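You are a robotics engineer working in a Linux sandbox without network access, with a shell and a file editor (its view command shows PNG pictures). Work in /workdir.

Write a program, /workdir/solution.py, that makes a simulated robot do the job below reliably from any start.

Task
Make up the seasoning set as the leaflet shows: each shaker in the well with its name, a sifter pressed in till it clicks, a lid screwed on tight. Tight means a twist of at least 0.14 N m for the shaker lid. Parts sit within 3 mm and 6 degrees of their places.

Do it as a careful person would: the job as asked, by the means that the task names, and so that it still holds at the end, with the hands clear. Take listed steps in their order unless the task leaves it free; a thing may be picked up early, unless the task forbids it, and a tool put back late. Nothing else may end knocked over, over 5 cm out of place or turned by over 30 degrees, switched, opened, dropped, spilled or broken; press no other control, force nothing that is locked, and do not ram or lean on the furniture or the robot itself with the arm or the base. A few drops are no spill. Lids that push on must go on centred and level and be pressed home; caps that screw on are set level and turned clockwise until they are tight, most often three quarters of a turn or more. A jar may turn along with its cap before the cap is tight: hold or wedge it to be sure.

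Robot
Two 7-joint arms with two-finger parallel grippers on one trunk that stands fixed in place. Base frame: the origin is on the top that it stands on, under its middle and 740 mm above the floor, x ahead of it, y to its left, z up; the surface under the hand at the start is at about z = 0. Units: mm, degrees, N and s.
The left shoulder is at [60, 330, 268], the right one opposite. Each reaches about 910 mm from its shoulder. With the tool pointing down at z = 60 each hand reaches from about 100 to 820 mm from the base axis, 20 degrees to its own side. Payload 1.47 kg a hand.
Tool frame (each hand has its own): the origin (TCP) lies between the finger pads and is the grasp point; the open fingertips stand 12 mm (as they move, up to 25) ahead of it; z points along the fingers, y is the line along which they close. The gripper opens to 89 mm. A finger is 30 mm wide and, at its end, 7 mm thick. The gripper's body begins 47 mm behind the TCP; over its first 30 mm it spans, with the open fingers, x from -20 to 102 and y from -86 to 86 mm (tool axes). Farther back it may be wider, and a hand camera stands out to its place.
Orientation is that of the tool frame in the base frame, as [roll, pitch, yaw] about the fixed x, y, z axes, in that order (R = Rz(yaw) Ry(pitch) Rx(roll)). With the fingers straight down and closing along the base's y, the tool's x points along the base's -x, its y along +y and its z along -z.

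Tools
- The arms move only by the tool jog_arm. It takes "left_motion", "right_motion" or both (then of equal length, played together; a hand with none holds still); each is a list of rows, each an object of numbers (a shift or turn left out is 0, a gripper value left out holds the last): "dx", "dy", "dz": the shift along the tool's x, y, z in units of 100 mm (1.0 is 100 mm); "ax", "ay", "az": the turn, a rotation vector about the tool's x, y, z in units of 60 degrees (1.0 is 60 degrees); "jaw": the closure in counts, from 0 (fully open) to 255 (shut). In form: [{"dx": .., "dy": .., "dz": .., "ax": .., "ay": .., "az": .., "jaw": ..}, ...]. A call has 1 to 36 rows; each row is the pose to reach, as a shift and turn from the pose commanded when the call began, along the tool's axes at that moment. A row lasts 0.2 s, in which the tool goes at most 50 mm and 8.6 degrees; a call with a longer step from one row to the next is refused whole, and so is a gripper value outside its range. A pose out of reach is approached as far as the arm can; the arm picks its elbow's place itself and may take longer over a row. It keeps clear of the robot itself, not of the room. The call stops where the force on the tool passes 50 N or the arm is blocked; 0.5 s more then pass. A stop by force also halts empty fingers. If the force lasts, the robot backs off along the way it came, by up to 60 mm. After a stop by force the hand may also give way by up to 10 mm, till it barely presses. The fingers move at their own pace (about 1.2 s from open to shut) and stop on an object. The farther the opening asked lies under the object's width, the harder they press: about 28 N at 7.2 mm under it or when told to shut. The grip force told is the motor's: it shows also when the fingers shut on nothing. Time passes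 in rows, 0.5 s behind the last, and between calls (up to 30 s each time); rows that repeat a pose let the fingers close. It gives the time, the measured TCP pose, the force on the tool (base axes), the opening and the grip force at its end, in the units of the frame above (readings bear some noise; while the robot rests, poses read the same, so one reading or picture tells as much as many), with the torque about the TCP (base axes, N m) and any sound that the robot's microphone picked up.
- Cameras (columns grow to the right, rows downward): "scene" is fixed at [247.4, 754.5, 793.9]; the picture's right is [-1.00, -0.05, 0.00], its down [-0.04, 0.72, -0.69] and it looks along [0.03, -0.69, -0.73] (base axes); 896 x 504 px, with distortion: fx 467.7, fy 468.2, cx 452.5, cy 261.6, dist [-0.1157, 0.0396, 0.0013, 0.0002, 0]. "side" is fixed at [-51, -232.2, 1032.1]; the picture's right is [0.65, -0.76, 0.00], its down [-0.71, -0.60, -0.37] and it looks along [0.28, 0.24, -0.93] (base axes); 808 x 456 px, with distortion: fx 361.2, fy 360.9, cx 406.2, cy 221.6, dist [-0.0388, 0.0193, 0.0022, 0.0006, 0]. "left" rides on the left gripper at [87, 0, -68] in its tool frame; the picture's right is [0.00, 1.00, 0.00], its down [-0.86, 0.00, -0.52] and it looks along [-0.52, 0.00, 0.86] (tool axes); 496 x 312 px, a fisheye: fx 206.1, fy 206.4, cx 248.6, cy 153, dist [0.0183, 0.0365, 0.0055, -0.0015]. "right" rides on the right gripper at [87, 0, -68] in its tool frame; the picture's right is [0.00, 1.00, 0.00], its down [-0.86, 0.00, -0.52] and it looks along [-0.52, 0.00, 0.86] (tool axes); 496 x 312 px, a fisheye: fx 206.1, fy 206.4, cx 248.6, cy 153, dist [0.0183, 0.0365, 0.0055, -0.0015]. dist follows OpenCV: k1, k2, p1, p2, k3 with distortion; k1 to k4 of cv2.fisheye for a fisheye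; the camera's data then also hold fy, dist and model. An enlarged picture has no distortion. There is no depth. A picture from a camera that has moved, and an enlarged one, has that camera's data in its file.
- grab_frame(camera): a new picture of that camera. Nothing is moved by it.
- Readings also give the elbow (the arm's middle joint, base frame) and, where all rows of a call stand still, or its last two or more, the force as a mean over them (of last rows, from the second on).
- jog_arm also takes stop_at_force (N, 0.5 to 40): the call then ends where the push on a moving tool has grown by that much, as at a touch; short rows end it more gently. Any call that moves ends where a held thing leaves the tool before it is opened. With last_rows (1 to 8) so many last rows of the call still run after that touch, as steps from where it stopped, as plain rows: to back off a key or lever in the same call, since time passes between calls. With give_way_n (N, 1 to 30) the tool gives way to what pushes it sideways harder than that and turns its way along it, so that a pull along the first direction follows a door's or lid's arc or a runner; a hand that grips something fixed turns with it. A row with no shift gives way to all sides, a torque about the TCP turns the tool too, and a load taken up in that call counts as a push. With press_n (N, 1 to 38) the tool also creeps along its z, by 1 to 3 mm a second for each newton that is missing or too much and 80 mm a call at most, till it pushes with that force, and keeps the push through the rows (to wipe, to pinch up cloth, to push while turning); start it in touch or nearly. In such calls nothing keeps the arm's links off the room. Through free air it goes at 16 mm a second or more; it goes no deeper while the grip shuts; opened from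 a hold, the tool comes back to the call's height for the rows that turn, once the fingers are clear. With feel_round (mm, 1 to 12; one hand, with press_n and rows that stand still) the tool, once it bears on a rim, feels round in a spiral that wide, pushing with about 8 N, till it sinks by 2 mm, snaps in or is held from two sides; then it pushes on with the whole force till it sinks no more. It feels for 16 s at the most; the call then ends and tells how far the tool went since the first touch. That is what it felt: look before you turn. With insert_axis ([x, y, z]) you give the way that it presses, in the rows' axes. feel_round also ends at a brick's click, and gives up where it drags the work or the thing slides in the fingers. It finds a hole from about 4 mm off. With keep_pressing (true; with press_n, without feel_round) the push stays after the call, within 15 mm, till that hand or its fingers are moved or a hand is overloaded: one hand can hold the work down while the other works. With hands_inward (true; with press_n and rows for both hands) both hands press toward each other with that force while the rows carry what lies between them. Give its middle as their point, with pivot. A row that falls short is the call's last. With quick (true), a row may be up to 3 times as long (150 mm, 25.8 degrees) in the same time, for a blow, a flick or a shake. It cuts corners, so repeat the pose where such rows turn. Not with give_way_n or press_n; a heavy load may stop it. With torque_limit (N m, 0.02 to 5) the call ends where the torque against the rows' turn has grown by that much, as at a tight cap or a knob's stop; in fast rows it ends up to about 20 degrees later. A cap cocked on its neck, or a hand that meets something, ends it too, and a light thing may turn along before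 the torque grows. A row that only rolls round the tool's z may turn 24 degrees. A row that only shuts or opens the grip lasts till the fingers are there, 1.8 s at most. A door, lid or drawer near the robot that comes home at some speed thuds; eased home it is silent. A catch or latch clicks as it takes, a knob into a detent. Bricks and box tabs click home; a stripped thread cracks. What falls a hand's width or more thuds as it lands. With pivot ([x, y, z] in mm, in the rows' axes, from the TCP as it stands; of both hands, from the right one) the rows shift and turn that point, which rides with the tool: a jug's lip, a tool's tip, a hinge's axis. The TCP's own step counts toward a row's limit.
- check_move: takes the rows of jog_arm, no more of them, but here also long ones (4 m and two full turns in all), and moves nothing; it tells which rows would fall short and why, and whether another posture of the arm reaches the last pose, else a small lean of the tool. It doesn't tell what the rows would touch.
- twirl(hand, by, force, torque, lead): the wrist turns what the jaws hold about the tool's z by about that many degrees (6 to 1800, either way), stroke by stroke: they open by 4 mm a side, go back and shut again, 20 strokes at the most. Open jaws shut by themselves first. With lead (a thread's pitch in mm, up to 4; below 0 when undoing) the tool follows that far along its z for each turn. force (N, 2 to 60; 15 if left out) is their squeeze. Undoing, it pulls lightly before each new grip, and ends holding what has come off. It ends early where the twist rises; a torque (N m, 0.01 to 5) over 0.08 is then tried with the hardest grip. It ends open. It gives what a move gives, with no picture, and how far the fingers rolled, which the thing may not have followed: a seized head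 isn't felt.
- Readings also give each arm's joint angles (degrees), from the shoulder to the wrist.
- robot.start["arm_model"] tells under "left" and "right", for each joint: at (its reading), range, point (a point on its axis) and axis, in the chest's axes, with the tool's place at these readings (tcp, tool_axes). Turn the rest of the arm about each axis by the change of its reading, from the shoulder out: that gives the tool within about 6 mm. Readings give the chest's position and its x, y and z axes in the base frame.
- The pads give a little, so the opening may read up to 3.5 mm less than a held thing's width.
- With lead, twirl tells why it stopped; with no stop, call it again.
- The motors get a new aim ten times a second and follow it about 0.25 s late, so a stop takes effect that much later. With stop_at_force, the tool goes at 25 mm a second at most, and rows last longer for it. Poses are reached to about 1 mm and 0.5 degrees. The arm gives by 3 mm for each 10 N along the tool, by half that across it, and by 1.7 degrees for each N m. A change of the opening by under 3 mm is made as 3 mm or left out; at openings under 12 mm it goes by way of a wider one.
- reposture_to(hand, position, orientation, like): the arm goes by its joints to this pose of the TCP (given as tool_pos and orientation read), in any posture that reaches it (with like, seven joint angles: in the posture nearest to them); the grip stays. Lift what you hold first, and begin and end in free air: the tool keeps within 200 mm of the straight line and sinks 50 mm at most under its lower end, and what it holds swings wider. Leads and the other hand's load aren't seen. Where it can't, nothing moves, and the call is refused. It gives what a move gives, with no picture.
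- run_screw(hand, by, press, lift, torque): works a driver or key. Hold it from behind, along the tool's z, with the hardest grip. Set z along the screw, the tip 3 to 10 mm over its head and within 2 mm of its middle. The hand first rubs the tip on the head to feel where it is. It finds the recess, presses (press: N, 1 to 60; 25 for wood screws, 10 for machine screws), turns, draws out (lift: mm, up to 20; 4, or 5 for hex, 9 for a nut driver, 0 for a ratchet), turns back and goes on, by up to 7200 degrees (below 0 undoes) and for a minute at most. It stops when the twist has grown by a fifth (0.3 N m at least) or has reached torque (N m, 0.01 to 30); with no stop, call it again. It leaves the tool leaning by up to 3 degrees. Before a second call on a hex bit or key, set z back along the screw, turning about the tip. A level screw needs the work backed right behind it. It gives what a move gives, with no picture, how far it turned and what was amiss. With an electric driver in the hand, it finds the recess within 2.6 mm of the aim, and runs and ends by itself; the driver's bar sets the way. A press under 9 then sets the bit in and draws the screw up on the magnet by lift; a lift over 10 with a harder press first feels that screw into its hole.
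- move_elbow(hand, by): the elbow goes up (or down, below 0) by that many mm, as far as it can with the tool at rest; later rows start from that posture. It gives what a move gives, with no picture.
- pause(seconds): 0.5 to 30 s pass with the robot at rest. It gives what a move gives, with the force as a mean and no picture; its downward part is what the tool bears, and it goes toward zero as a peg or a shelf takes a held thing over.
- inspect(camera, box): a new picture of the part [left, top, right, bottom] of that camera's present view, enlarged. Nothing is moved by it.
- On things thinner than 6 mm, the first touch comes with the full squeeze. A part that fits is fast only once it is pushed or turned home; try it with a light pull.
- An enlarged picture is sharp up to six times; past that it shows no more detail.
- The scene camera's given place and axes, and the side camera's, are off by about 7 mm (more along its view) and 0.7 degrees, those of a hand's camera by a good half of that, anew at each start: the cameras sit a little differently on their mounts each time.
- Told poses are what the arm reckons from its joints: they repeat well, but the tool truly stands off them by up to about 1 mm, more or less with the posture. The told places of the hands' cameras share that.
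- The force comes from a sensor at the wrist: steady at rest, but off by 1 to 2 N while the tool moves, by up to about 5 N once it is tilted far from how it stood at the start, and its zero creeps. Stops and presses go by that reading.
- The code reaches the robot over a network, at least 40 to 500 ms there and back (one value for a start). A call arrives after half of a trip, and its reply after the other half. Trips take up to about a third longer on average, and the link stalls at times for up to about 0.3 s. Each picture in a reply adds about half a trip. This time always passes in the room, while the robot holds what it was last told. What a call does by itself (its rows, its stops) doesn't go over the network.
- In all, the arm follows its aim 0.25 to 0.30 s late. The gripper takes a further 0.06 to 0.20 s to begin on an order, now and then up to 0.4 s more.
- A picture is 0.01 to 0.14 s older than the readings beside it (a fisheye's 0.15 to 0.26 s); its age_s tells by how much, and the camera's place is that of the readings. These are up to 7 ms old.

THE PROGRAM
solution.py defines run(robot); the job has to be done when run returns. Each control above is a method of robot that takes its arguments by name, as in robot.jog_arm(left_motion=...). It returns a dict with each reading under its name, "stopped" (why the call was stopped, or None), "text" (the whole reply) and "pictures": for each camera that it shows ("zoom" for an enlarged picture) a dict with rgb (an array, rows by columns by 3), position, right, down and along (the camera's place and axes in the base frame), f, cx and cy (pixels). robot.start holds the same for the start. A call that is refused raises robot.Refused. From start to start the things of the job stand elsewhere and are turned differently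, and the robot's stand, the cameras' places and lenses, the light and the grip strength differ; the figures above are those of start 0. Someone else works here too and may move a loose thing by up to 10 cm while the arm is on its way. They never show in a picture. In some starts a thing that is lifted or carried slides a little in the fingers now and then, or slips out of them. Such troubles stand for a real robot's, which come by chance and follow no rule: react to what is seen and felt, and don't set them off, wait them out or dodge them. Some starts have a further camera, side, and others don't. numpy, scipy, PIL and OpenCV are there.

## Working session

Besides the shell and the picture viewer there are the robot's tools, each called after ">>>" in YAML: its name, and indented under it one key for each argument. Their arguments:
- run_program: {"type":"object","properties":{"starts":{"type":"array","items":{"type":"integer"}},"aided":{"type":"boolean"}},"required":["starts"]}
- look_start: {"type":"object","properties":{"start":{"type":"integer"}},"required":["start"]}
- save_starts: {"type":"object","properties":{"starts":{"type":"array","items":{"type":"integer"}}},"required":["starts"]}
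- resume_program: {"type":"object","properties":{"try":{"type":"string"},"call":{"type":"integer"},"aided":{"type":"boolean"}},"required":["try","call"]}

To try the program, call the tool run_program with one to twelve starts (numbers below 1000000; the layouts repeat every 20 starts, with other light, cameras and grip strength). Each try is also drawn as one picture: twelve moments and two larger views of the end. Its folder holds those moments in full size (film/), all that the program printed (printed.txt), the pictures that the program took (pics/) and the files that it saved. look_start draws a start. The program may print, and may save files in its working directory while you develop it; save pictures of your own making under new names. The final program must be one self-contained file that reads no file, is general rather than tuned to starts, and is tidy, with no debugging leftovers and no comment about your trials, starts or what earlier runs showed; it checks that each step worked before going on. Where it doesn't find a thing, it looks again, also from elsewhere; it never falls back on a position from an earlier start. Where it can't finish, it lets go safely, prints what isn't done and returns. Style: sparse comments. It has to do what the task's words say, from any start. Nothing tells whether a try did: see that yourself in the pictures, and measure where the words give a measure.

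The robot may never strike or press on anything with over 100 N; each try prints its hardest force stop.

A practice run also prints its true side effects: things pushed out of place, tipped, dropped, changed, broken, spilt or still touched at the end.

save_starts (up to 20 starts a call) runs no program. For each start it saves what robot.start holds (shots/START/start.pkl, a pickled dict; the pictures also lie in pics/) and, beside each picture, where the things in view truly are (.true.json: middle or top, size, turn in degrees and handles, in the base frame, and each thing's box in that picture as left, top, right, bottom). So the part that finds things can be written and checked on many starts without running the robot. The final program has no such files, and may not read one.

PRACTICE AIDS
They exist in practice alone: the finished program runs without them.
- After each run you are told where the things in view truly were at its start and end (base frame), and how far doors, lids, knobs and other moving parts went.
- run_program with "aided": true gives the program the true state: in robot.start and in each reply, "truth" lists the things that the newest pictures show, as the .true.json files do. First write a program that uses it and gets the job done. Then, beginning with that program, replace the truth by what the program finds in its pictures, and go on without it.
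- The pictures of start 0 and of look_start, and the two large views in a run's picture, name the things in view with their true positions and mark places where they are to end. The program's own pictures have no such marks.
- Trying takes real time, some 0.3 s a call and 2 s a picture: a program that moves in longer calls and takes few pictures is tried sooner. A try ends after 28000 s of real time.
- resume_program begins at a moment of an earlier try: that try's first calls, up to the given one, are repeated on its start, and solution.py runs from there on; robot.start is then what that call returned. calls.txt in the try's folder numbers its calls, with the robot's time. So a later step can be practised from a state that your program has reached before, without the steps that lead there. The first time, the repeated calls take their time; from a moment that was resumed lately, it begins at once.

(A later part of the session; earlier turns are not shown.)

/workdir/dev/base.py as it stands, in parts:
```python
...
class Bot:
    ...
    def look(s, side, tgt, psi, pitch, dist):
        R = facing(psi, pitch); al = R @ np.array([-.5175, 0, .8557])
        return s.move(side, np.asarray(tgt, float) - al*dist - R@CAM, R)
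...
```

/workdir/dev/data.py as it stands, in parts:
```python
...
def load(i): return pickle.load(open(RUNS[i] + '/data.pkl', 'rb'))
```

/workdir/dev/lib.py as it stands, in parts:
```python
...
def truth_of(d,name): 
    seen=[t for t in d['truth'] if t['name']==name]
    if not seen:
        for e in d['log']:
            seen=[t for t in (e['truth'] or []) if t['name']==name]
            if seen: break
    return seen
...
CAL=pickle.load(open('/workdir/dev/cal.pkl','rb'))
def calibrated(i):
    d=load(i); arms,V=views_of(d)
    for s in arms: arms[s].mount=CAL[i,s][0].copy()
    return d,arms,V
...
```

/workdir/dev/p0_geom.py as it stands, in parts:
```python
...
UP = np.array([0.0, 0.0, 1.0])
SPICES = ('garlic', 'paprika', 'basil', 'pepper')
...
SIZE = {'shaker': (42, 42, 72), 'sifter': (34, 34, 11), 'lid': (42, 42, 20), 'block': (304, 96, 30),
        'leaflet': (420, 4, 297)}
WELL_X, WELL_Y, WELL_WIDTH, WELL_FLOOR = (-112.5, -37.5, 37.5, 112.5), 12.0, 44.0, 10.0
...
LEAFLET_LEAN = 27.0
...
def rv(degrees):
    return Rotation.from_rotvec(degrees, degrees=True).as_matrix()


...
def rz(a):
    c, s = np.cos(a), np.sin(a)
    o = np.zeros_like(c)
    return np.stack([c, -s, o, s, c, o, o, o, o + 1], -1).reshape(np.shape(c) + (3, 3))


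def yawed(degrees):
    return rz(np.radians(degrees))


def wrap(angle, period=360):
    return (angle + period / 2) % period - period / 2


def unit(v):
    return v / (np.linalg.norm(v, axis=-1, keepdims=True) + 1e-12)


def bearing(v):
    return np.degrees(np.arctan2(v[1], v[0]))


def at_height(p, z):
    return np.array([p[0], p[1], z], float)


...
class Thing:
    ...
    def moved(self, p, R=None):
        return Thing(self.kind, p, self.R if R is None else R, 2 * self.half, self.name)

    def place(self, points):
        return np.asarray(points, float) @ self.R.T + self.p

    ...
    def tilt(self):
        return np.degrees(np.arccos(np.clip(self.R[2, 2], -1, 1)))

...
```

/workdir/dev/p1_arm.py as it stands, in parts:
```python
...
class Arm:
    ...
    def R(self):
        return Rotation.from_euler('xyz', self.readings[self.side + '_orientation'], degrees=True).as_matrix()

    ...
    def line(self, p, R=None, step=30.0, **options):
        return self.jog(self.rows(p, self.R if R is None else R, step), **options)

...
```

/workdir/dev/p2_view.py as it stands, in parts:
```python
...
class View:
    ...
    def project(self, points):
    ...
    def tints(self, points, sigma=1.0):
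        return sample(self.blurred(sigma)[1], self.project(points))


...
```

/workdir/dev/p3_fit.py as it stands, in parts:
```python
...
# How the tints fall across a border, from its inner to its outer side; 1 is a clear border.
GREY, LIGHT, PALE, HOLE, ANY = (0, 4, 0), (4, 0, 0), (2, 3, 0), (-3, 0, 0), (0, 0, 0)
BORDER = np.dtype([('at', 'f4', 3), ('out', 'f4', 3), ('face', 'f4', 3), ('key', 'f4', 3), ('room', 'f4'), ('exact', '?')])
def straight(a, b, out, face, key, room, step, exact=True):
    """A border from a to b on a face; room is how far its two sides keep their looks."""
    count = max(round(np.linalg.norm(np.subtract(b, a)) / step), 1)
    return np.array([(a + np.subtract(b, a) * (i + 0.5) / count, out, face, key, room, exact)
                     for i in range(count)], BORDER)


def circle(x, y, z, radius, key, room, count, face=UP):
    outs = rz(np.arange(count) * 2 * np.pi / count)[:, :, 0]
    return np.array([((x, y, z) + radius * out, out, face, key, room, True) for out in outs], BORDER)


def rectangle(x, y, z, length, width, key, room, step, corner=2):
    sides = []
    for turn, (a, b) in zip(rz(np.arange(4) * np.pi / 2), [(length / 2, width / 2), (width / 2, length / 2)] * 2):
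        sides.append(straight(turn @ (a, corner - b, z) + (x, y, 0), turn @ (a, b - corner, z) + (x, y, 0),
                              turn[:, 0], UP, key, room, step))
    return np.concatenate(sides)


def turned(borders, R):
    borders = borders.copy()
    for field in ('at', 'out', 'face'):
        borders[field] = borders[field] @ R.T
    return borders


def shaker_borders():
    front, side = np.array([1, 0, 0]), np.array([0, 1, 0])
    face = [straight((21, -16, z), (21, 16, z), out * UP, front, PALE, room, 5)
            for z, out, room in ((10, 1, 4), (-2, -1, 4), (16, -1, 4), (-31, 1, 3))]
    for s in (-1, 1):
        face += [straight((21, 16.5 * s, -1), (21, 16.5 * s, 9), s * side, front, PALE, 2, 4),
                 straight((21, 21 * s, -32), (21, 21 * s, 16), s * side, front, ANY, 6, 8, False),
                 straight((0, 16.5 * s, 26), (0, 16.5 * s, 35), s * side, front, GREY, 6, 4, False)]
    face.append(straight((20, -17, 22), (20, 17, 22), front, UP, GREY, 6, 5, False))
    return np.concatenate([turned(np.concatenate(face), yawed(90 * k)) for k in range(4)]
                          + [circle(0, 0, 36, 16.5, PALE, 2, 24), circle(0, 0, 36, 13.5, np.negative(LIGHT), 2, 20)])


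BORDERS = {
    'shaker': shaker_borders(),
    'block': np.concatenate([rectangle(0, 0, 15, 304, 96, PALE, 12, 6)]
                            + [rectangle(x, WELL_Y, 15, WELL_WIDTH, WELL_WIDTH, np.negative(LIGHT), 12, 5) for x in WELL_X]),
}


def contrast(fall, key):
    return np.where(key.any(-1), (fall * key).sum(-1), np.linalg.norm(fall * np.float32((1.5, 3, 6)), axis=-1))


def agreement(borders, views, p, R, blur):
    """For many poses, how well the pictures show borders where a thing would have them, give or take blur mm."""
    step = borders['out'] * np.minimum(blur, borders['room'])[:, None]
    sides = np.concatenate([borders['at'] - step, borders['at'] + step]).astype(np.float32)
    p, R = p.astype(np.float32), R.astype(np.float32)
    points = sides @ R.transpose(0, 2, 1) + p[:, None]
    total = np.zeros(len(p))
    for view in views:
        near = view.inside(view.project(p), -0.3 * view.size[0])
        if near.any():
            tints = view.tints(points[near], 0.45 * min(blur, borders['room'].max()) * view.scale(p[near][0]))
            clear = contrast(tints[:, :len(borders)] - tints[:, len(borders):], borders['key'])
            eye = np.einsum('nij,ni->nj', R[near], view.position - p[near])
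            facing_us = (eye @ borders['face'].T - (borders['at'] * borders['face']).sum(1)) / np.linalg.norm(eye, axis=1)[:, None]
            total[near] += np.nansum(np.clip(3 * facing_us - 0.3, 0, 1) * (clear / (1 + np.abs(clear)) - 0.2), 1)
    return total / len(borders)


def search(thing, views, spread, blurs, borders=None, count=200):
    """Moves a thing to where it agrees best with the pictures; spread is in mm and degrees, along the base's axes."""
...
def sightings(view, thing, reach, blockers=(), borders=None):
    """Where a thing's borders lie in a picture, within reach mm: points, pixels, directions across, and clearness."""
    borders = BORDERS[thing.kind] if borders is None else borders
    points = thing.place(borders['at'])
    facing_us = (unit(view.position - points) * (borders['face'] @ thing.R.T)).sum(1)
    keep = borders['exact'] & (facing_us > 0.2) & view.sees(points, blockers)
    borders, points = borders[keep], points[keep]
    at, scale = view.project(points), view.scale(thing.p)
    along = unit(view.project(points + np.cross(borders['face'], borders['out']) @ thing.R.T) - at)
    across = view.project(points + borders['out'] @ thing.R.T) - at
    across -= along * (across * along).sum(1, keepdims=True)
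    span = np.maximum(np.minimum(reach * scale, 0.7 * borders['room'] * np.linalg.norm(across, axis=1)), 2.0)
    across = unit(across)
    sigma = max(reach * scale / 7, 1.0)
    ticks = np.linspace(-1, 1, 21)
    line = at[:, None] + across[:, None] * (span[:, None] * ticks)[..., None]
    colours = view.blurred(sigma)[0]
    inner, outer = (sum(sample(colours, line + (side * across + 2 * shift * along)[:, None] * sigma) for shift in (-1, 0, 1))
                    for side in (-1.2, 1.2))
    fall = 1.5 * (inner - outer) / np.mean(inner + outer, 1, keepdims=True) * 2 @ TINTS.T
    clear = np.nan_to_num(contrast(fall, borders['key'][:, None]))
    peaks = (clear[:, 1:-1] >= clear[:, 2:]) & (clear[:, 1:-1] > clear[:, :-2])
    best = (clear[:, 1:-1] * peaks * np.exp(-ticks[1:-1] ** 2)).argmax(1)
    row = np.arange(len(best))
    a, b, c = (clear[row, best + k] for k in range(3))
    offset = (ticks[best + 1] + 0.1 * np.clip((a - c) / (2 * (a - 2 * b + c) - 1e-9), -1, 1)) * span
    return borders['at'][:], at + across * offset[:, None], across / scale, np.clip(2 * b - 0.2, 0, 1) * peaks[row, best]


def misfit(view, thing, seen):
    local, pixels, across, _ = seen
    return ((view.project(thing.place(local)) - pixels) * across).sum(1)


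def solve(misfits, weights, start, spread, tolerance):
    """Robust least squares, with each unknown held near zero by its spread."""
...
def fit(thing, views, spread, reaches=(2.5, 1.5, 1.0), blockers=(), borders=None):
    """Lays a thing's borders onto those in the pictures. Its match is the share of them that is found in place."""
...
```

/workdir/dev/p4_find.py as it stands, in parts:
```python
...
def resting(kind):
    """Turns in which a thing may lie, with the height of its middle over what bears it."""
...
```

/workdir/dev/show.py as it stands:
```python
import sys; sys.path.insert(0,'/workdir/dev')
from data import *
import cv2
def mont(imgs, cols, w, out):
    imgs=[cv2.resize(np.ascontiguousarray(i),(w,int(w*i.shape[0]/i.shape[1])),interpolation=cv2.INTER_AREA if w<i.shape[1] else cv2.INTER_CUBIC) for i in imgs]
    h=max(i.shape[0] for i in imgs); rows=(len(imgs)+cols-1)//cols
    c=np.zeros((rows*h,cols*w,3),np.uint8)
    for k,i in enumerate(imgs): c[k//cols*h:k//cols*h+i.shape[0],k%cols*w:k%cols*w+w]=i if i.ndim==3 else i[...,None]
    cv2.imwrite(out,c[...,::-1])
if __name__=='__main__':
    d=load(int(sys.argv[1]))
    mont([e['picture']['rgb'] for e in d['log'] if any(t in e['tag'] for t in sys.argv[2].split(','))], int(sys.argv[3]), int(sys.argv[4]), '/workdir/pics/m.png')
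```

```bash
cd /workdir/dev && python3 - <<'E'
s=open('p3_fit.py').read()
a=s.index('def shaker_borders'); b=s.index("    'block':")
s=s[:a]+'''def shaker_borders():
    front, side = np.array([1, 0, 0]), np.array([0, 1, 0])
    face = [straight((x, -15, z), (x, 15, z), out * UP, front, PALE, room, 4.5)
            for x, z, out, room in ((21.2, 10.2, 1, 3), (21.2, -1.9, -1, 3), (20.5, 15.8, -1, 4), (20.6, -30.6, 1, 3))]
    for s in (-1, 1):
        face += [straight((21.3, 16.05 * s, -1), (21.3, 16.05 * s, 9), s * side, front, PALE, 2, 3.4),
                 straight((20.5, 20 * s, -28), (20.5, 20 * s, 14), -s * side, front, PALE, 6, 8, False),
                 straight((0, 16.5 * s, 26), (0, 16.5 * s, 35), s * side, front, GREY, 6, 4, False)]
    face.append(straight((20, -17, 22), (20, 17, 22), front, UP, GREY, 6, 5, False))
    return np.concatenate([turned(np.concatenate(face), yawed(90 * k)) for k in range(4)]
                          + [circle(0, 0, 35.9, 17, PALE, 2, 24), circle(0, 0, 35.3, 13.65, np.negative(LIGHT), 2, 20)])


HOLES = np.vstack([np.zeros(3), 8.16 * rz(np.arange(6) * np.pi / 3)[:, :, 0]])
BORDERS = {
    'shaker': shaker_borders(),
    'lid': circle(0, 0, 10, 20, GREY, 7, 60),
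    'sifter': np.concatenate([circle(0, 0, 5.5, 17, GREY, 6, 40)] + [circle(x, y, 5.5, 1.8, HOLE, 1.8, 8) for x, y, _ in HOLES]),
'''+s[b:]
open('p3_fit.py','w').write(s)
E
cat > t_lid.py <<'E'
from lib import *
import matplotlib
E
cat > t_lid.py <<'E'
from lib import *
out={}; prof={'lid':[], 'sifter':[]}; rows=[]
for i in range(20):
    d,arms,V=calibrated(i)
    for kind,name in (('lid','shaker lid'),('sifter','sifter')):
        for k,t in enumerate(truth_of(d,name)):
            c=np.array(t['centre'],float)
            vs=[v for v in V if v.tag==name and np.linalg.norm(v.project(c)-248)<70]
            if len(vs)<2: continue
            turns,hs=resting(kind); rim=BORDERS[kind][:60 if kind=='lid' else 40]
            sc=agreement(rim,vs,np.tile(c,(len(turns),1)),turns,3)
            b=search(Thing(kind,c,turns[sc.argmax()]),vs,(2,2,2,8,8,0),(3,2,2,1.5,1,1),rim)
            if kind=='sifter':
                Rs=b.R@rz(np.radians(np.arange(0,60,4.))); b=b.moved(b.p,Rs[agreement(BORDERS[kind],vs,np.tile(b.p,(len(Rs),1)),Rs,1.5).argmax()])
                b=search(b,vs,(.7,.7,.7,3,3,3),(1.5,1,1))
            f=fit(b,vs,(3,3,3,8,8,8),(1.5,1))
            e=f.p-c-(CAL[i,vs[0].side][1]-truth_of(d,'seasoning block')[0]['centre'])
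            out[i,kind,k]=(f.p,f.R); rows.append((kind=='lid',abs(f.tilt-t['tilt']),*e,f.match))
            if abs(f.tilt-t['tilt'])>4 or np.abs(e).max()>2.2: print(i,kind,t['tilt'],round(f.tilt,1),e,'%.2f'%f.match)
            if t['tilt']<2:
                f=fit(f.moved(f.p,yawed(f.yaw)),vs,(3,3,3,0,0,8),(1,))
                for v in vs:
                    a=bearing(v.position-f.p); r=np.arange(14,24,0.1) if kind=='lid' else np.arange(11,21,0.1)
                    pr=[]
                    for off in (0,90,180):
                        dirs=rz(np.radians(a+np.r_[off+np.arange(-20,21,4.),-off+np.arange(-20,21,4.)]))[:,:,0]
                        pr.append(v.tints(f.p+[0,0,f.half[2]]+dirs[:,None]*r[:,None],0.7).mean(0))
                    prof[kind].append(pr)
pickle.dump(out,open('caps.pkl','wb'))
rows=np.array(rows)
for k in (1,0): r=rows[rows[:,0]==k]; print(len(r),'mean',r.mean(0)[1:],'sd',r.std(0)[1:],'min match',r[:,-1].min())
img=np.full((800,1800,3),255,np.uint8)
for kk,kind in enumerate(prof):
    for pr in prof[kind][::2]:
        for j in range(3):
            for ch,col in ((0,(0,0,0)),(1,(255,0,0))):
                y=pr[j][:,ch]-pr[j][:15,ch].mean()
                pts=np.c_[j*600+np.arange(100)*5.8, kk*400+(70 if ch==0 else 250)-y*(80 if ch==0 else 160)]
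                cv2.polylines(img,[np.nan_to_num(pts).astype(np.int32)],False,col,1,cv2.LINE_AA)
for j in range(3):
    for m in range(0,100,10): cv2.line(img,(int(j*600+m*5.8),0),(int(j*600+m*5.8),800),(0,160,0) if m!=60 else (0,0,255),1)
cv2.imwrite('../pics/m.png',img[...,::-1])
E
python3 t_lid.py
```

```text
19 lid 0 4.6 [ 0.53 -0.69 -0.06] 0.67
76 mean [ 2.42 -0.13 -0.22 -0.6   0.82] sd [0.7  0.45 0.51 0.54 0.06] min match 0.49831127948739645
74 mean [ 1.92  0.23 -0.1  -0.06  0.88] sd [0.28 0.42 0.44 0.43 0.05] min match 0.5709258972139851
```

View /workdir/pics/m.png

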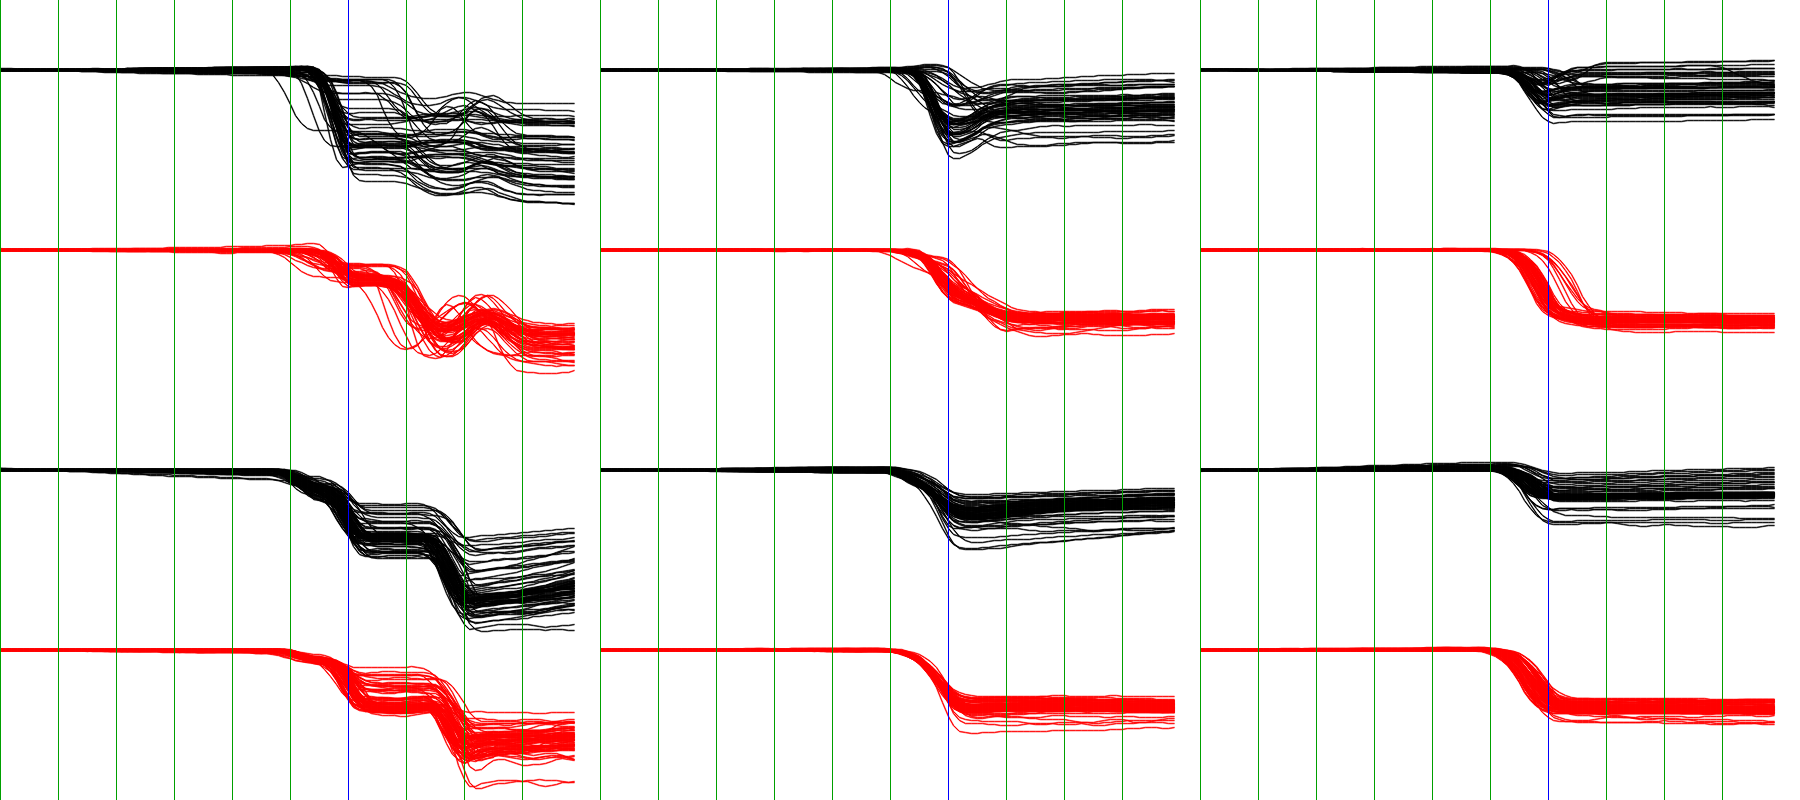

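```bash
cd /workdir/dev && python3 - <<'E'
s=open('p3_fit.py').read()
a=s.index('def circle'); b=s.index("def rectangle")
s=s[:a]+'''def circle(x, y, z, radius, key, room, count, slope=0):
    """A round border; with a slope it counts only on the side that is near the camera (or far, below 0)."""
    outs = rz(np.arange(count) * 2 * np.pi / count)[:, :, 0]
    return np.array([((x, y, z) + radius * out, out, unit(UP + slope * out), key, room, True) for out in outs], BORDER)


'''+s[b:]
open('p3_fit.py','w').write(s)
E
cat > t_reg2.py <<'E'
from lib import *
S=pickle.load(open('caps.pkl','rb'))
D={'lid':[],'sifter':[]}
for i in range(20):
    d,arms,V=calibrated(i)
    for (j,kind,k),(p,R) in S.items():
        if j!=i: continue
        name='shaker lid' if kind=='lid' else kind; t=truth_of(d,name)[k]; c=np.array(t['centre'],float)
        D[kind].append([Thing(kind,p,R),[v for v in V if v.tag==name and np.linalg.norm(v.project(c)-248)<70],t['tilt'],c[2]])
for kind,G in (('lid',{'near':circle(0,0,9,20.5,GREY,7,48,3.5),'far':circle(0,0,10,19.8,GREY,7,48,-3.5)}),
   ('sifter',{'near':circle(0,0,5,17,PALE,6,40,3.5),'far':circle(0,0,5.5,16.8,GREY,6,40,-3.5),'holes':np.concatenate([circle(x,y,5.5,1.8,HOLE,1.8,8) for x,y,_ in HOLES])})):
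  for it in range(5):
    B=np.concatenate(list(G.values()))
    for e in D[kind]:
        t=e[0]
        if e[2]<2: t=t.moved(t.p,yawed(t.yaw))
        e[0]=fit(t,e[1],(3,3,3,0,0,3) if e[2]<2 else (3,3,3,5,5,5),(1.0,),borders=B)
    for g,b in G.items():
        A=[];r=[];W=[]
        for t,vs,_,_ in D[kind]:
            for v in vs:
                s=sightings(v,t,1.0,borders=b)
                if not len(s[0]): continue
                idx=[np.argmin(np.abs(b['at']-a).sum(1)) for a in s[0]]
                P=t.place(s[0]); base=v.project(P)
                A.append(np.c_[[((v.project(P+f@t.R.T*0.1)-base)*s[2]).sum(1)*10 for f in (b['out'][idx],np.tile(UP,(len(idx),1)))]].T); r.append(-misfit(v,t,s)); W.append(s[3])
        A=np.vstack(A);r=np.concatenate(r);W=np.concatenate(W);x=np.zeros(2)
        for _ in range(5):
            w=W/(1+((r-A@x)/0.3)**2)**2; x=np.linalg.solve(A.T*w@A+np.eye(2)*2,A.T*w@r)
        b['at']+=x[0]*b['out']+x[1]*UP
        if it==4: print(kind,g,b['at'][0],'step',x,'clear %.2f'%W.mean(),'res %.2f'%np.sqrt((w*(r-A@x)**2).sum()/w.sum()))
  B=np.concatenate(list(G.values()))
  F=[(fit(t,vs,(3,3,3,8,8,8),(1.5,1),borders=B),tl,z,vs) for t,vs,tl,z in D[kind]]
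  print(' tilt err',np.percentile([abs(f.tilt-tl) for f,tl,z,_ in F],[50,90,100]),'z err',np.mean([f.p[2]-z for f,tl,z,_ in F]))
  E=np.array([fit(f,[v],(5,5,5,0,0,0),(1.5,1),borders=B).p-f.p for f,tl,z,vs in F for v in vs]); print(' single view',E.mean(0),E.std(0),np.abs(E).max(0))
E
python3 t_reg2.py
```

```text
lid near [20.57  0.    9.09] step [-0. -0.] clear 0.97 res 0.10
lid far [19.69  0.   10.2 ] step [-0.  0.] clear 0.98 res 0.10
 tilt err [0.27 3.1  5.59] z err 0.0003696563888535798
 single view [-0.15  0.1  -0.29] [0.68 0.48 1.12] [4.31 2.81 6.31]
sifter near [16.83  0.    5.13] step [0. 0.] clear 1.00 res 0.09
sifter far [16.77  0.    5.07] step [-0.  0.] clear 1.00 res 0.08
sifter holes [1.75 0.   5.59] step [0. 0.] clear 1.00 res 0.11
 tilt err [0.29 0.48 0.69] z err 0.0777591615224964
 single view [-0.08 -0.03 -0.21] [0.2  0.12 0.24] [1.07 0.62 1.3 ]
```

```bash
cd /workdir/dev && python3 - <<'E'
s=open('p3_fit.py').read()
a=s.index("    'lid': circle"); b=s.index("    'block':")
s=s[:a]+'''    'lid': np.concatenate([circle(0, 0, 9.1, 20.55, GREY, 7, 48, 3.5), circle(0, 0, 10.2, 19.7, GREY, 7, 48, -3.5)]),
    'sifter': np.concatenate([circle(0, 0, 5.1, 16.8, GREY, 6, 40)]
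                             + [circle(x, y, 5.6, 1.75, HOLE, 1.8, 8) for x, y, _ in HOLES]),
    'lid board': rectangle(0, 0, 5, 220, 220, BOARD, 12, 10, 14),
    'shaker board': rectangle(0, 0, 5, 190, 190, BOARD, 12, 10, 14),
    'leaflet': np.concatenate([straight((-205, -2, -148.5), (205, -2, -148.5), -UP, (0, -1, 0), GREY, 16, 8)] + [
        straight((210 * s, -2, -145), (210 * s, -2, 30), (s, 0, 0), (0, -1, 0), GREY, 16, 8) for s in (-1, 1)]),
'''+s[b:]
s=s.replace("GREY, LIGHT, PALE, HOLE, ANY = (0, 4, 0), (4, 0, 0), (2, 3, 0), (-3, 0, 0), (0, 0, 0)","GREY, LIGHT, PALE, HOLE, BOARD = (0, 4, 0), (4, 0, 0), (2, 3, 0), (-3, 0, 0), (3, -1, 8)")
a=s.index("def contrast"); b=s.index("def agreement")
s=s[:a]+s[b:]
s=s.replace("clear = contrast(tints[:, :len(borders)] - tints[:, len(borders):], borders['key'])","clear = np.einsum('nmk,mk->nm', tints[:, :len(borders)] - tints[:, len(borders):], borders['key'])")
s=s.replace("np.nan_to_num(contrast(fall, borders['key'][:, None]))","np.nan_to_num((fall * borders['key'][:, None]).sum(-1))")
open('p3_fit.py','w').write(s)
s=open('p0_geom.py').read()
s=s.replace("'leaflet': (420, 4, 297)}","'leaflet': (420, 4, 297), 'lid board': (220, 220, 10), 'shaker board': (190, 190, 10)}")
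open('p0_geom.py','w').write(s)
E
cat > p4_find.py <<'E'
# ---------------------------------------------------------------- finding things

def turns_of(*steps):
    """Turns for pairs of a tilt and the step between the directions to which a thing leans."""
    return np.array([yawed(a) @ rv([0, tilt, 0]) for tilt, step in steps for a in np.arange(0, 360 if tilt else 90, step)])


def peaks(borders, views, places, turns, heights, blur, count, apart):
    """The best poses, some way apart, out of all places and turns."""
    score = np.stack([agreement(borders, views, np.c_[places, np.full(len(places), z)], np.tile(R, (len(places), 1, 1)), blur)
                      for R, z in zip(turns, heights)], 1)
    best, found = score.max(1), []
    while len(found) < count and best.max() > 0:
        k = best.argmax()
        turn = score[k].argmax()
        found.append((at_height(places[k], heights[turn]), turns[turn]))
        best[np.linalg.norm(places - places[k], axis=1) < apart] = 0
    return found


def grid(low, high, step):
    return np.stack(np.meshgrid(*(np.arange(a, b + 1, step) for a, b in zip(low, high))), -1).reshape(-1, 2).astype(float)


def find_large(kind, views, low, high):
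    """The block, a board or the leaflet, somewhere between two corners."""
    lean = rv([-LEAFLET_LEAN * (kind == 'leaflet'), 0, 0])
    yaws = np.arange(0, 90, 7.5) if 'board' in kind else np.arange(-135, -44, 5)
    turns, height = rz(np.radians(yaws)) @ lean, SIZE[kind][2] / 2 * lean[2, 2]
    borders = BORDERS[kind][::len(BORDERS[kind]) // 40]
    tries = [search(Thing(kind, p, R), views, (8, 8, 0, 0, 0, 3), (12, 8, 6, 4, 3), count=120)
             for p, R in peaks(borders, views, grid(low, high, 14), turns, [height] * len(turns), 12, 3, 30)]
    if tries:
        return fit(max(tries, key=lambda t: t.score), views, (6, 6, 0, 0, 0, 3), (4, 3))


def settle_shaker(shaker, views):
    shaker = search(shaker, views, (4, 4, 4, 9, 9, 9), (5, 4, 3.5, 3, 2.5), BORDERS['shaker'][::2], 150)
    return search(shaker, views, (1.5, 1.5, 1.5, 4, 4, 4), (2.5, 2, 1.5, 1.5), count=120)


def find_shakers(views, places, count):
    turns = turns_of((0, 18), (25, 60), (50, 40), (72, 30), (90, 20), (180, 30))
    heights = np.abs(turns[:, 2, ::2]) @ (21, 36) + np.where(turns[:, 2, 2] > 0.9, 7, 3)
    return [settle_shaker(Thing('shaker', p, R), views)
            for p, R in peaks(BORDERS['shaker'][::3], views, places, turns, heights, 6, count, 16)]


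DISC = circle(0, 0, 0, 18.5, GREY, 7, 20)


def settle_cap(cap, views):
    """Fits a lid or a sifter, whatever its tilt."""
    rim = BORDERS[cap.kind][:40] if cap.kind == 'sifter' else BORDERS['lid']
    turns = turns_of((0, 90), (22, 60), (42, 45))
    tops = cap.place([0, 0, cap.half[2]]) + np.c_[grid((-3, -3), (3, 3), 3), np.zeros(9)]
    p, R = (tops[:, None] - cap.half[2] * turns[:, :, 2]).reshape(-1, 3), np.tile(turns, (len(tops), 1, 1))
    best = agreement(rim, views, p, R, 3).argmax()
    cap = search(cap.moved(p[best], R[best]), views, (2.5, 2.5, 3, 9, 9, 0), (4, 3, 2, 1.5, 1.5, 1), rim, 150)
    if cap.kind == 'sifter':
        R = cap.R @ rz(np.radians(np.arange(0, 60, 4.0)))
        cap.R = R[agreement(BORDERS['sifter'], views, np.tile(cap.p, (len(R), 1)), R, 1.8).argmax()]
        cap = search(cap, views, (1, 1, 1, 3, 3, 3), (1.8, 1.5, 1), count=120)
    return fit(cap, views, (3, 3, 3, 8, 8, 8), (1.5, 1))


def holes_show(sifter, views):
    """How much darker than the flange a sifter's holes look."""
    return agreement(BORDERS['sifter'][40:], views, sifter.p[None], sifter.R[None], 1.8)[0]


def find_caps(views, places, count):
    found = []
    for top, _ in peaks(DISC, views, places, [np.eye(3)] * 3, (12, 21, 30), 6, count, 25):
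        top = search(Thing('lid', top), views, (3, 3, 4, 0, 0, 0), (6, 4, 3), DISC, 100).p
        found.append([settle_cap(Thing(kind, top - UP * SIZE[kind][2] / 2), views) for kind in ('sifter', 'lid')])
    return found
E
cat > t_find.py <<'E'
from lib import *
what=sys.argv[1]
for i in ([int(a) for a in sys.argv[2:]] or range(20)):
    d,arms,V=calibrated(i); t0=time.time(); line='%2d '%i
    VL=[v for v in V if v.side=='left' and v.tag=='survey']; VR=[v for v in V if v.side=='right' and v.tag=='survey']
    if what=='large':
        for a in arms.values(): a.mount[:]=0
        for kind,name,vs,lo,hi in (('block','seasoning block',VL,(150,-50),(450,300)),('leaflet','seasoning set leaflet',VL,(400,-100),(700,400)),('shaker board','shaker board',VL,(150,250),(450,600)),('lid board','lid board',VR,(150,-350),(450,0))):
            f=find_large(kind,vs,lo,hi); t=truth_of(d,name)[0]
            e=(f.p-t['centre'])@yawed(t['yaw'])
            line+='| %s %s %.0f m%.2f '%(kind[:3],e[:2].round(),wrap(f.yaw-t['yaw'],90),f.match)
    if what=='shakers':
        F=find_shakers(VL,grid((130,200),(510,640),8),10); T=np.array([truth_of(d,n+' shaker')[0]['centre'] for n in SPICES])
        for f in sorted(F,key=lambda f:-f.score):
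            e=np.linalg.norm(T-f.p,axis=1); k=e.argmin(); line+=' %s%.2f'%(SPICES[k][:2].upper() if e[k]<5 else SPICES[k][:2] if e[k]<45 else '--',f.score)
    if what=='caps':
        F=find_caps(VR,grid((20,-400),(500,100),6),12); T=truth_of(d,'sifter')+truth_of(d,'shaker lid'); P=np.array([t['centre'] for t in T])
        for s,l in F:
            e=np.linalg.norm(P-l.p,axis=1); k=e.argmin(); f=s if k<4 else l
            line+=' %s(%.1f,%.1f)'%('SL'[int(k>3)]+('' if np.linalg.norm(P[k]-f.p)<5 else '!') if e[k]<25 else '-',holes_show(s,VR),l.match)
    print(line,'%.0fs'%(time.time()-t0))
E
python3 t_find.py large
```

```text
 0 | blo [-0.  3.] -0 m0.35 | lea [  1. -25.] -0 m0.38 | sha [-1.  3.] -0 m0.17 | lid [ 5. -1.] -0 m0.33  8s
 1 | blo [ 5. -5.] -0 m0.62 | lea [  5. -33.] 1 m0.34 | sha [ 4. -5.] -1 m0.16 | lid [-2. -0.] 0 m0.50  9s
 2 | blo [-2. -6.] 0 m0.31 | lea [ -2. -35.] 0 m0.47 | sha [-1. -7.] -0 m0.17 | lid [-1.  1.] -0 m0.20  9s
 3 | blo [0. 1.] -0 m0.32 | lea [ -1. -27.] 0 m0.55 | sha [-1. -0.] 0 m0.29 | lid [-2.  3.] -0 m0.33  10s
 4 | blo [ 1. -0.] 0 m0.29 | lea [ -1. -23.] -0 m0.43 | sha [-0.  3.] -0 m0.25 | lid [-1. -2.] -0 m0.27  8s
 5 | blo [-2.  2.] 0 m0.41 | lea [  3. -27.] 0 m0.42 | sha [-1.  0.] 0 m0.19 | lid [-0.  3.] 2 m0.13  7s
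 6 | blo [2. 1.] -0 m0.21 | lea [  0. -23.] 0 m0.50 | sha [-2.  1.] 0 m0.22 | lid [ 5. -4.] 0 m0.36  7s
 7 | blo [-2. -4.] -0 m0.26 | lea [  1. -31.] -0 m0.40 | sha [-3. -5.] -0 m0.19 | lid [2. 3.] 1 m0.16  7s
 8 | blo [-1.  1.] -0 m0.44 | lea [ -0. -27.] -1 m0.57 | sha [-2. -0.] -0 m0.19 | lid [0. 4.] -0 m0.46  7s
 9 | blo [-6.  0.] -0 m0.51 | lea [  3. -23.] 1 m0.16 | sha [ 1. -7.] -1 m0.12 | lid [-4. -0.] 0 m0.51  7s
10 | blo [ 4. -0.] -2 m0.12 | lea [  5. -21.] 0 m0.29 | sha [0. 7.] 0 m0.13 | lid [ 2. -3.] 0 m0.22  8s
11 | blo [-0.  1.] -0 m0.20 | lea [  3. -28.] 0 m0.53 | sha [1. 2.] 0 m0.10 | lid [0. 2.] -0 m0.53  7s
12 | blo [ 1. -1.] 0 m0.31 | lea [  1. -25.] 0 m0.59 | sha [-1.  1.] -1 m0.27 | lid [-3.  7.] 0 m0.27  8s
13 | blo [0. 0.] -0 m0.27 | lea [ -6. -29.] -0 m0.28 | sha [1. 2.] 0 m0.31 | lid [5. 2.] -0 m0.32  8s
14 | blo [-4. -3.] 0 m0.38 | lea [ -4. -32.] 0 m0.50 | sha [ 1. -4.] -0 m0.18 | lid [ 3. -1.] -1 m0.18  8s
15 | blo [1. 3.] -0 m0.23 | lea [  1. -26.] 0 m0.50 | sha [1. 2.] -0 m0.19 | lid [ 4. -6.] -0 m0.31  10s
16 | blo [ 4. -2.] -0 m0.37 | lea [ -0. -29.] -0 m0.53 | sha [3. 1.] -0 m0.24 | lid [-3. -1.] 0 m0.22  10s
17 | blo [3. 2.] -0 m0.25 | lea [  1. -31.] -0 m0.14 | sha [-2.  3.] -2 m0.14 | lid [-8.  5.] -0 m0.23  8s
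18 | blo [1. 0.] 0 m0.20 | lea [  4. -31.] 0 m0.67 | sha [ 2. -2.] 0 m0.22 | lid [ 3. -1.] -0 m0.43  10s
19 | blo [-3.  5.] -0 m0.32 | lea [  1. -26.] 0 m0.52 | sha [-4. -2.] 1 m0.10 | lid [ 1. -5.] 0 m0.24  8s
```

```bash
cd /workdir/dev && (OMP_NUM_THREADS=1 python3 t_find.py shakers > /tmp/a.txt & OMP_NUM_THREADS=1 python3 t_find.py caps > /tmp/b.txt; wait); cat /tmp/a.txt /tmp/b.txt
```

```text
 0  PA0.73 PE0.49 PE0.39 BA0.23 26s
 1  PE0.79 PA0.71 GA0.67 BA0.57 pa0.18 27s
 2  PA0.62 BA0.55 GA0.35 23s
 3  PA0.75 PE0.54 BA0.51 GA0.45 22s
 4  PA0.60 BA0.46 GA0.34 20s
 5  PE0.46 GA0.25 19s
 6  PE0.44 BA0.43 GA0.37 PA0.36 pa0.05 20s
 7  PA0.59 BA0.55 PE0.53 GA0.17 18s
 8  BA0.80 GA0.56 PE0.33 pe0.01 18s
 9  BA0.58 PE0.57 GA0.48 PA0.45 19s
10  PA0.57 PE0.45 BA0.41 pa0.13 ba0.08 pe0.06 22s
11  PE0.66 BA0.56 PA0.51 PA0.50 GA0.45 ba0.18 20s
12  BA0.51 PE0.44 PA0.39 PA0.23 20s
13  BA0.73 PE0.64 PA0.50 GA0.28 pa-0.00 20s
14  PA0.73 PE0.56 GA0.41 BA0.13 pa0.11 18s
15  PA0.69 BA0.53 BA0.39 PE0.22 pa0.19 19s
16  PE0.72 BA0.67 PA0.64 GA0.36 19s
17  PA0.47 PE0.46 BA0.20 18s
18  PA0.89 PE0.66 BA0.64 PE0.64 GA0.59 PA0.40 21s
19  BA0.56 PA0.50 PA0.46 PE0.36 ba0.10 20s
 0  S(2.3,0.5) S(3.1,0.4) S(1.8,0.5) L(-1.0,0.7) L(-0.9,0.6) L(-0.8,0.8) L(-0.7,0.7) S(0.3,0.5) -(-1.2,0.1) -(-0.6,0.1) L(-0.7,0.7) -(-0.5,0.1) 9s
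 1  S(3.0,0.4) S(2.4,0.3) L(-0.9,0.6) L(-1.1,0.6) L(-0.8,0.7) S(1.8,0.5) L(-0.8,0.7) -(-1.0,0.2) -(-0.3,0.2) L!(-0.9,0.2) -(-0.3,0.1) L(-0.8,0.6) 8s
 2  S(2.0,0.4) L(-1.1,0.6) S(1.5,0.5) S(2.0,0.4) L(-0.8,0.8) L(-0.8,0.8) L(-0.8,0.8) S(1.8,0.3) -(-0.7,0.2) -(-1.0,0.2) L!(-0.8,0.4) L(-0.8,0.8) 9s
 3  S(3.0,0.5) S(3.5,0.4) S(2.5,0.3) S(2.6,0.4) L(-1.0,0.6) L(-0.8,0.7) L(-0.8,0.7) L(-0.8,0.7) -(-0.6,0.2) -(-0.9,0.1) -(-0.7,0.2) L(-0.8,0.8) 9s
 4  S(3.9,0.3) S(3.6,0.5) S(3.2,0.3) L(-1.1,0.6) L(-1.2,0.7) S(2.4,0.3) L(-0.8,0.8) L(-0.6,0.7) -(-1.0,0.2) -(0.3,0.2) -(-0.1,0.1) L!(-0.8,0.5) 9s
 5  L(-1.2,0.7) L(-1.3,0.7) S(2.3,0.3) L(-1.2,0.7) S(2.0,0.3) S(1.2,0.4) L(-0.8,0.7) S(0.3,0.6) S(1.2,0.4) -(-0.9,0.1) S!(-0.5,0.4) -(-0.6,0.1) 9s
 6  L(-1.2,0.8) L(-1.2,0.8) S(2.7,0.5) S(3.4,0.3) S(2.5,0.4) S(2.5,0.5) L(-0.7,0.8) -(-0.2,0.2) -(-0.8,0.2) L!(-0.1,0.4) -(-0.5,0.2) -(-0.0,0.2) 9s
 7  L(-1.3,0.7) S(2.9,0.4) S(2.7,0.2) S(1.9,0.4) L(-0.8,0.7) L(-0.7,0.7) L(-0.7,0.6) -(-1.0,0.1) -(-0.6,0.2) S!(-0.1,0.5) -(-0.7,0.1) -(-0.1,0.2) 8s
 8  S(2.0,0.5) L(-0.9,0.5) S(1.5,0.6) S(1.4,0.4) L(-0.9,0.6) L(-0.9,0.7) S(1.1,0.6) -(-0.6,0.1) -(-0.7,0.2) -(-0.4,0.2) L!(-0.2,0.2) -(-0.6,0.2) 7s
 9  L(-1.2,0.7) S(2.9,0.2) S(2.3,0.4) S(2.4,0.2) S(1.8,0.5) L(-0.8,0.8) L(-0.7,0.7) L(-0.6,0.6) -(-0.6,0.2) -(-0.9,0.1) L(-0.6,0.6) L(-0.8,0.8) 7s
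10  S(2.4,0.3) L(-1.2,0.7) L(-1.2,0.8) S(2.8,0.3) S(2.7,0.4) S(2.4,0.5) L(-0.9,0.7) L(-1.0,0.7) -(-0.8,0.1) -(-0.5,0.1) -(-0.1,0.0) -(-0.1,0.0) 8s
11  S(3.4,0.5) S(3.6,0.4) L(-1.3,0.6) S(2.5,0.2) S(2.2,0.5) L(-0.8,0.8) L(-0.7,0.6) L(-0.7,0.6) -(-1.0,0.2) -(-0.8,0.2) -(-0.3,0.1) -(-0.1,0.0) 7s
12  S(1.6,0.5) S(2.0,0.4) S(1.2,0.4) L(-1.0,0.8) L(-0.8,0.8) L(-0.8,0.8) L(-0.8,0.9) S(1.3,0.5) L(-0.8,0.9) -(-0.9,0.1) -(-0.9,0.1) -(-1.1,0.1) 7s
13  S(2.9,0.5) L(-1.0,0.8) S(2.1,0.5) S(2.7,0.3) L(-1.0,0.7) L(-0.9,0.7) L(-0.8,0.8) -(-0.9,0.1) S(0.5,0.5) -(-0.6,0.2) -(-0.6,0.1) -(-0.1,0.0) 7s
14  L(-1.4,0.7) S(2.0,0.5) S(1.6,0.5) S(1.7,0.2) L(-0.8,0.7) L(-0.8,0.8) S(1.3,0.4) L(-0.7,0.7) L!(-0.8,0.2) -(-0.7,0.1) -(-1.1,0.1) -(-1.0,0.2) 7s
15  S(3.5,0.5) S(3.2,0.4) L(-1.1,0.8) S(2.3,0.4) L(-0.8,0.8) S(2.3,0.4) L(-0.6,0.7) L(-0.8,0.7) -(-0.5,0.2) -(-1.0,0.2) -(-0.7,0.2) L(-0.7,0.6) 7s
16  S(3.1,0.2) S(2.6,0.3) L(-1.1,0.7) L(-1.2,0.7) S(2.3,0.4) L(-1.0,0.7) L(-0.9,0.6) S(2.5,0.4) -(-0.7,0.2) -(-0.6,0.1) -(-0.5,0.2) -(-0.1,0.2) 7s
17  L(-1.2,0.6) S(3.0,0.3) L(-1.1,0.7) L(-1.2,0.7) L(-1.0,0.7) S(2.6,0.4) S(1.9,0.5) S(0.5,0.5) L(-1.0,0.7) -(-0.9,0.2) -(-0.6,0.2) -(-0.8,0.1) 7s
18  S(3.1,0.3) S(2.4,0.5) L(-1.2,0.7) S(2.0,0.4) S(1.1,0.5) L(-0.9,0.8) L(-0.8,0.8) L(-0.8,0.8) -(-0.6,0.2) -(-1.0,0.1) L!(-0.8,0.3) S!(0.4,0.4) 7s
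19  L(-1.4,0.7) L(-1.2,0.7) S(2.2,0.3) L(-1.0,0.6) S(1.6,0.5) S(1.3,0.5) S(0.1,0.3) -(-0.7,0.2) L(-1.1,0.5) -(-0.4,0.1) L!(-0.0,0.0) -(0.0,0.0) 7s
```

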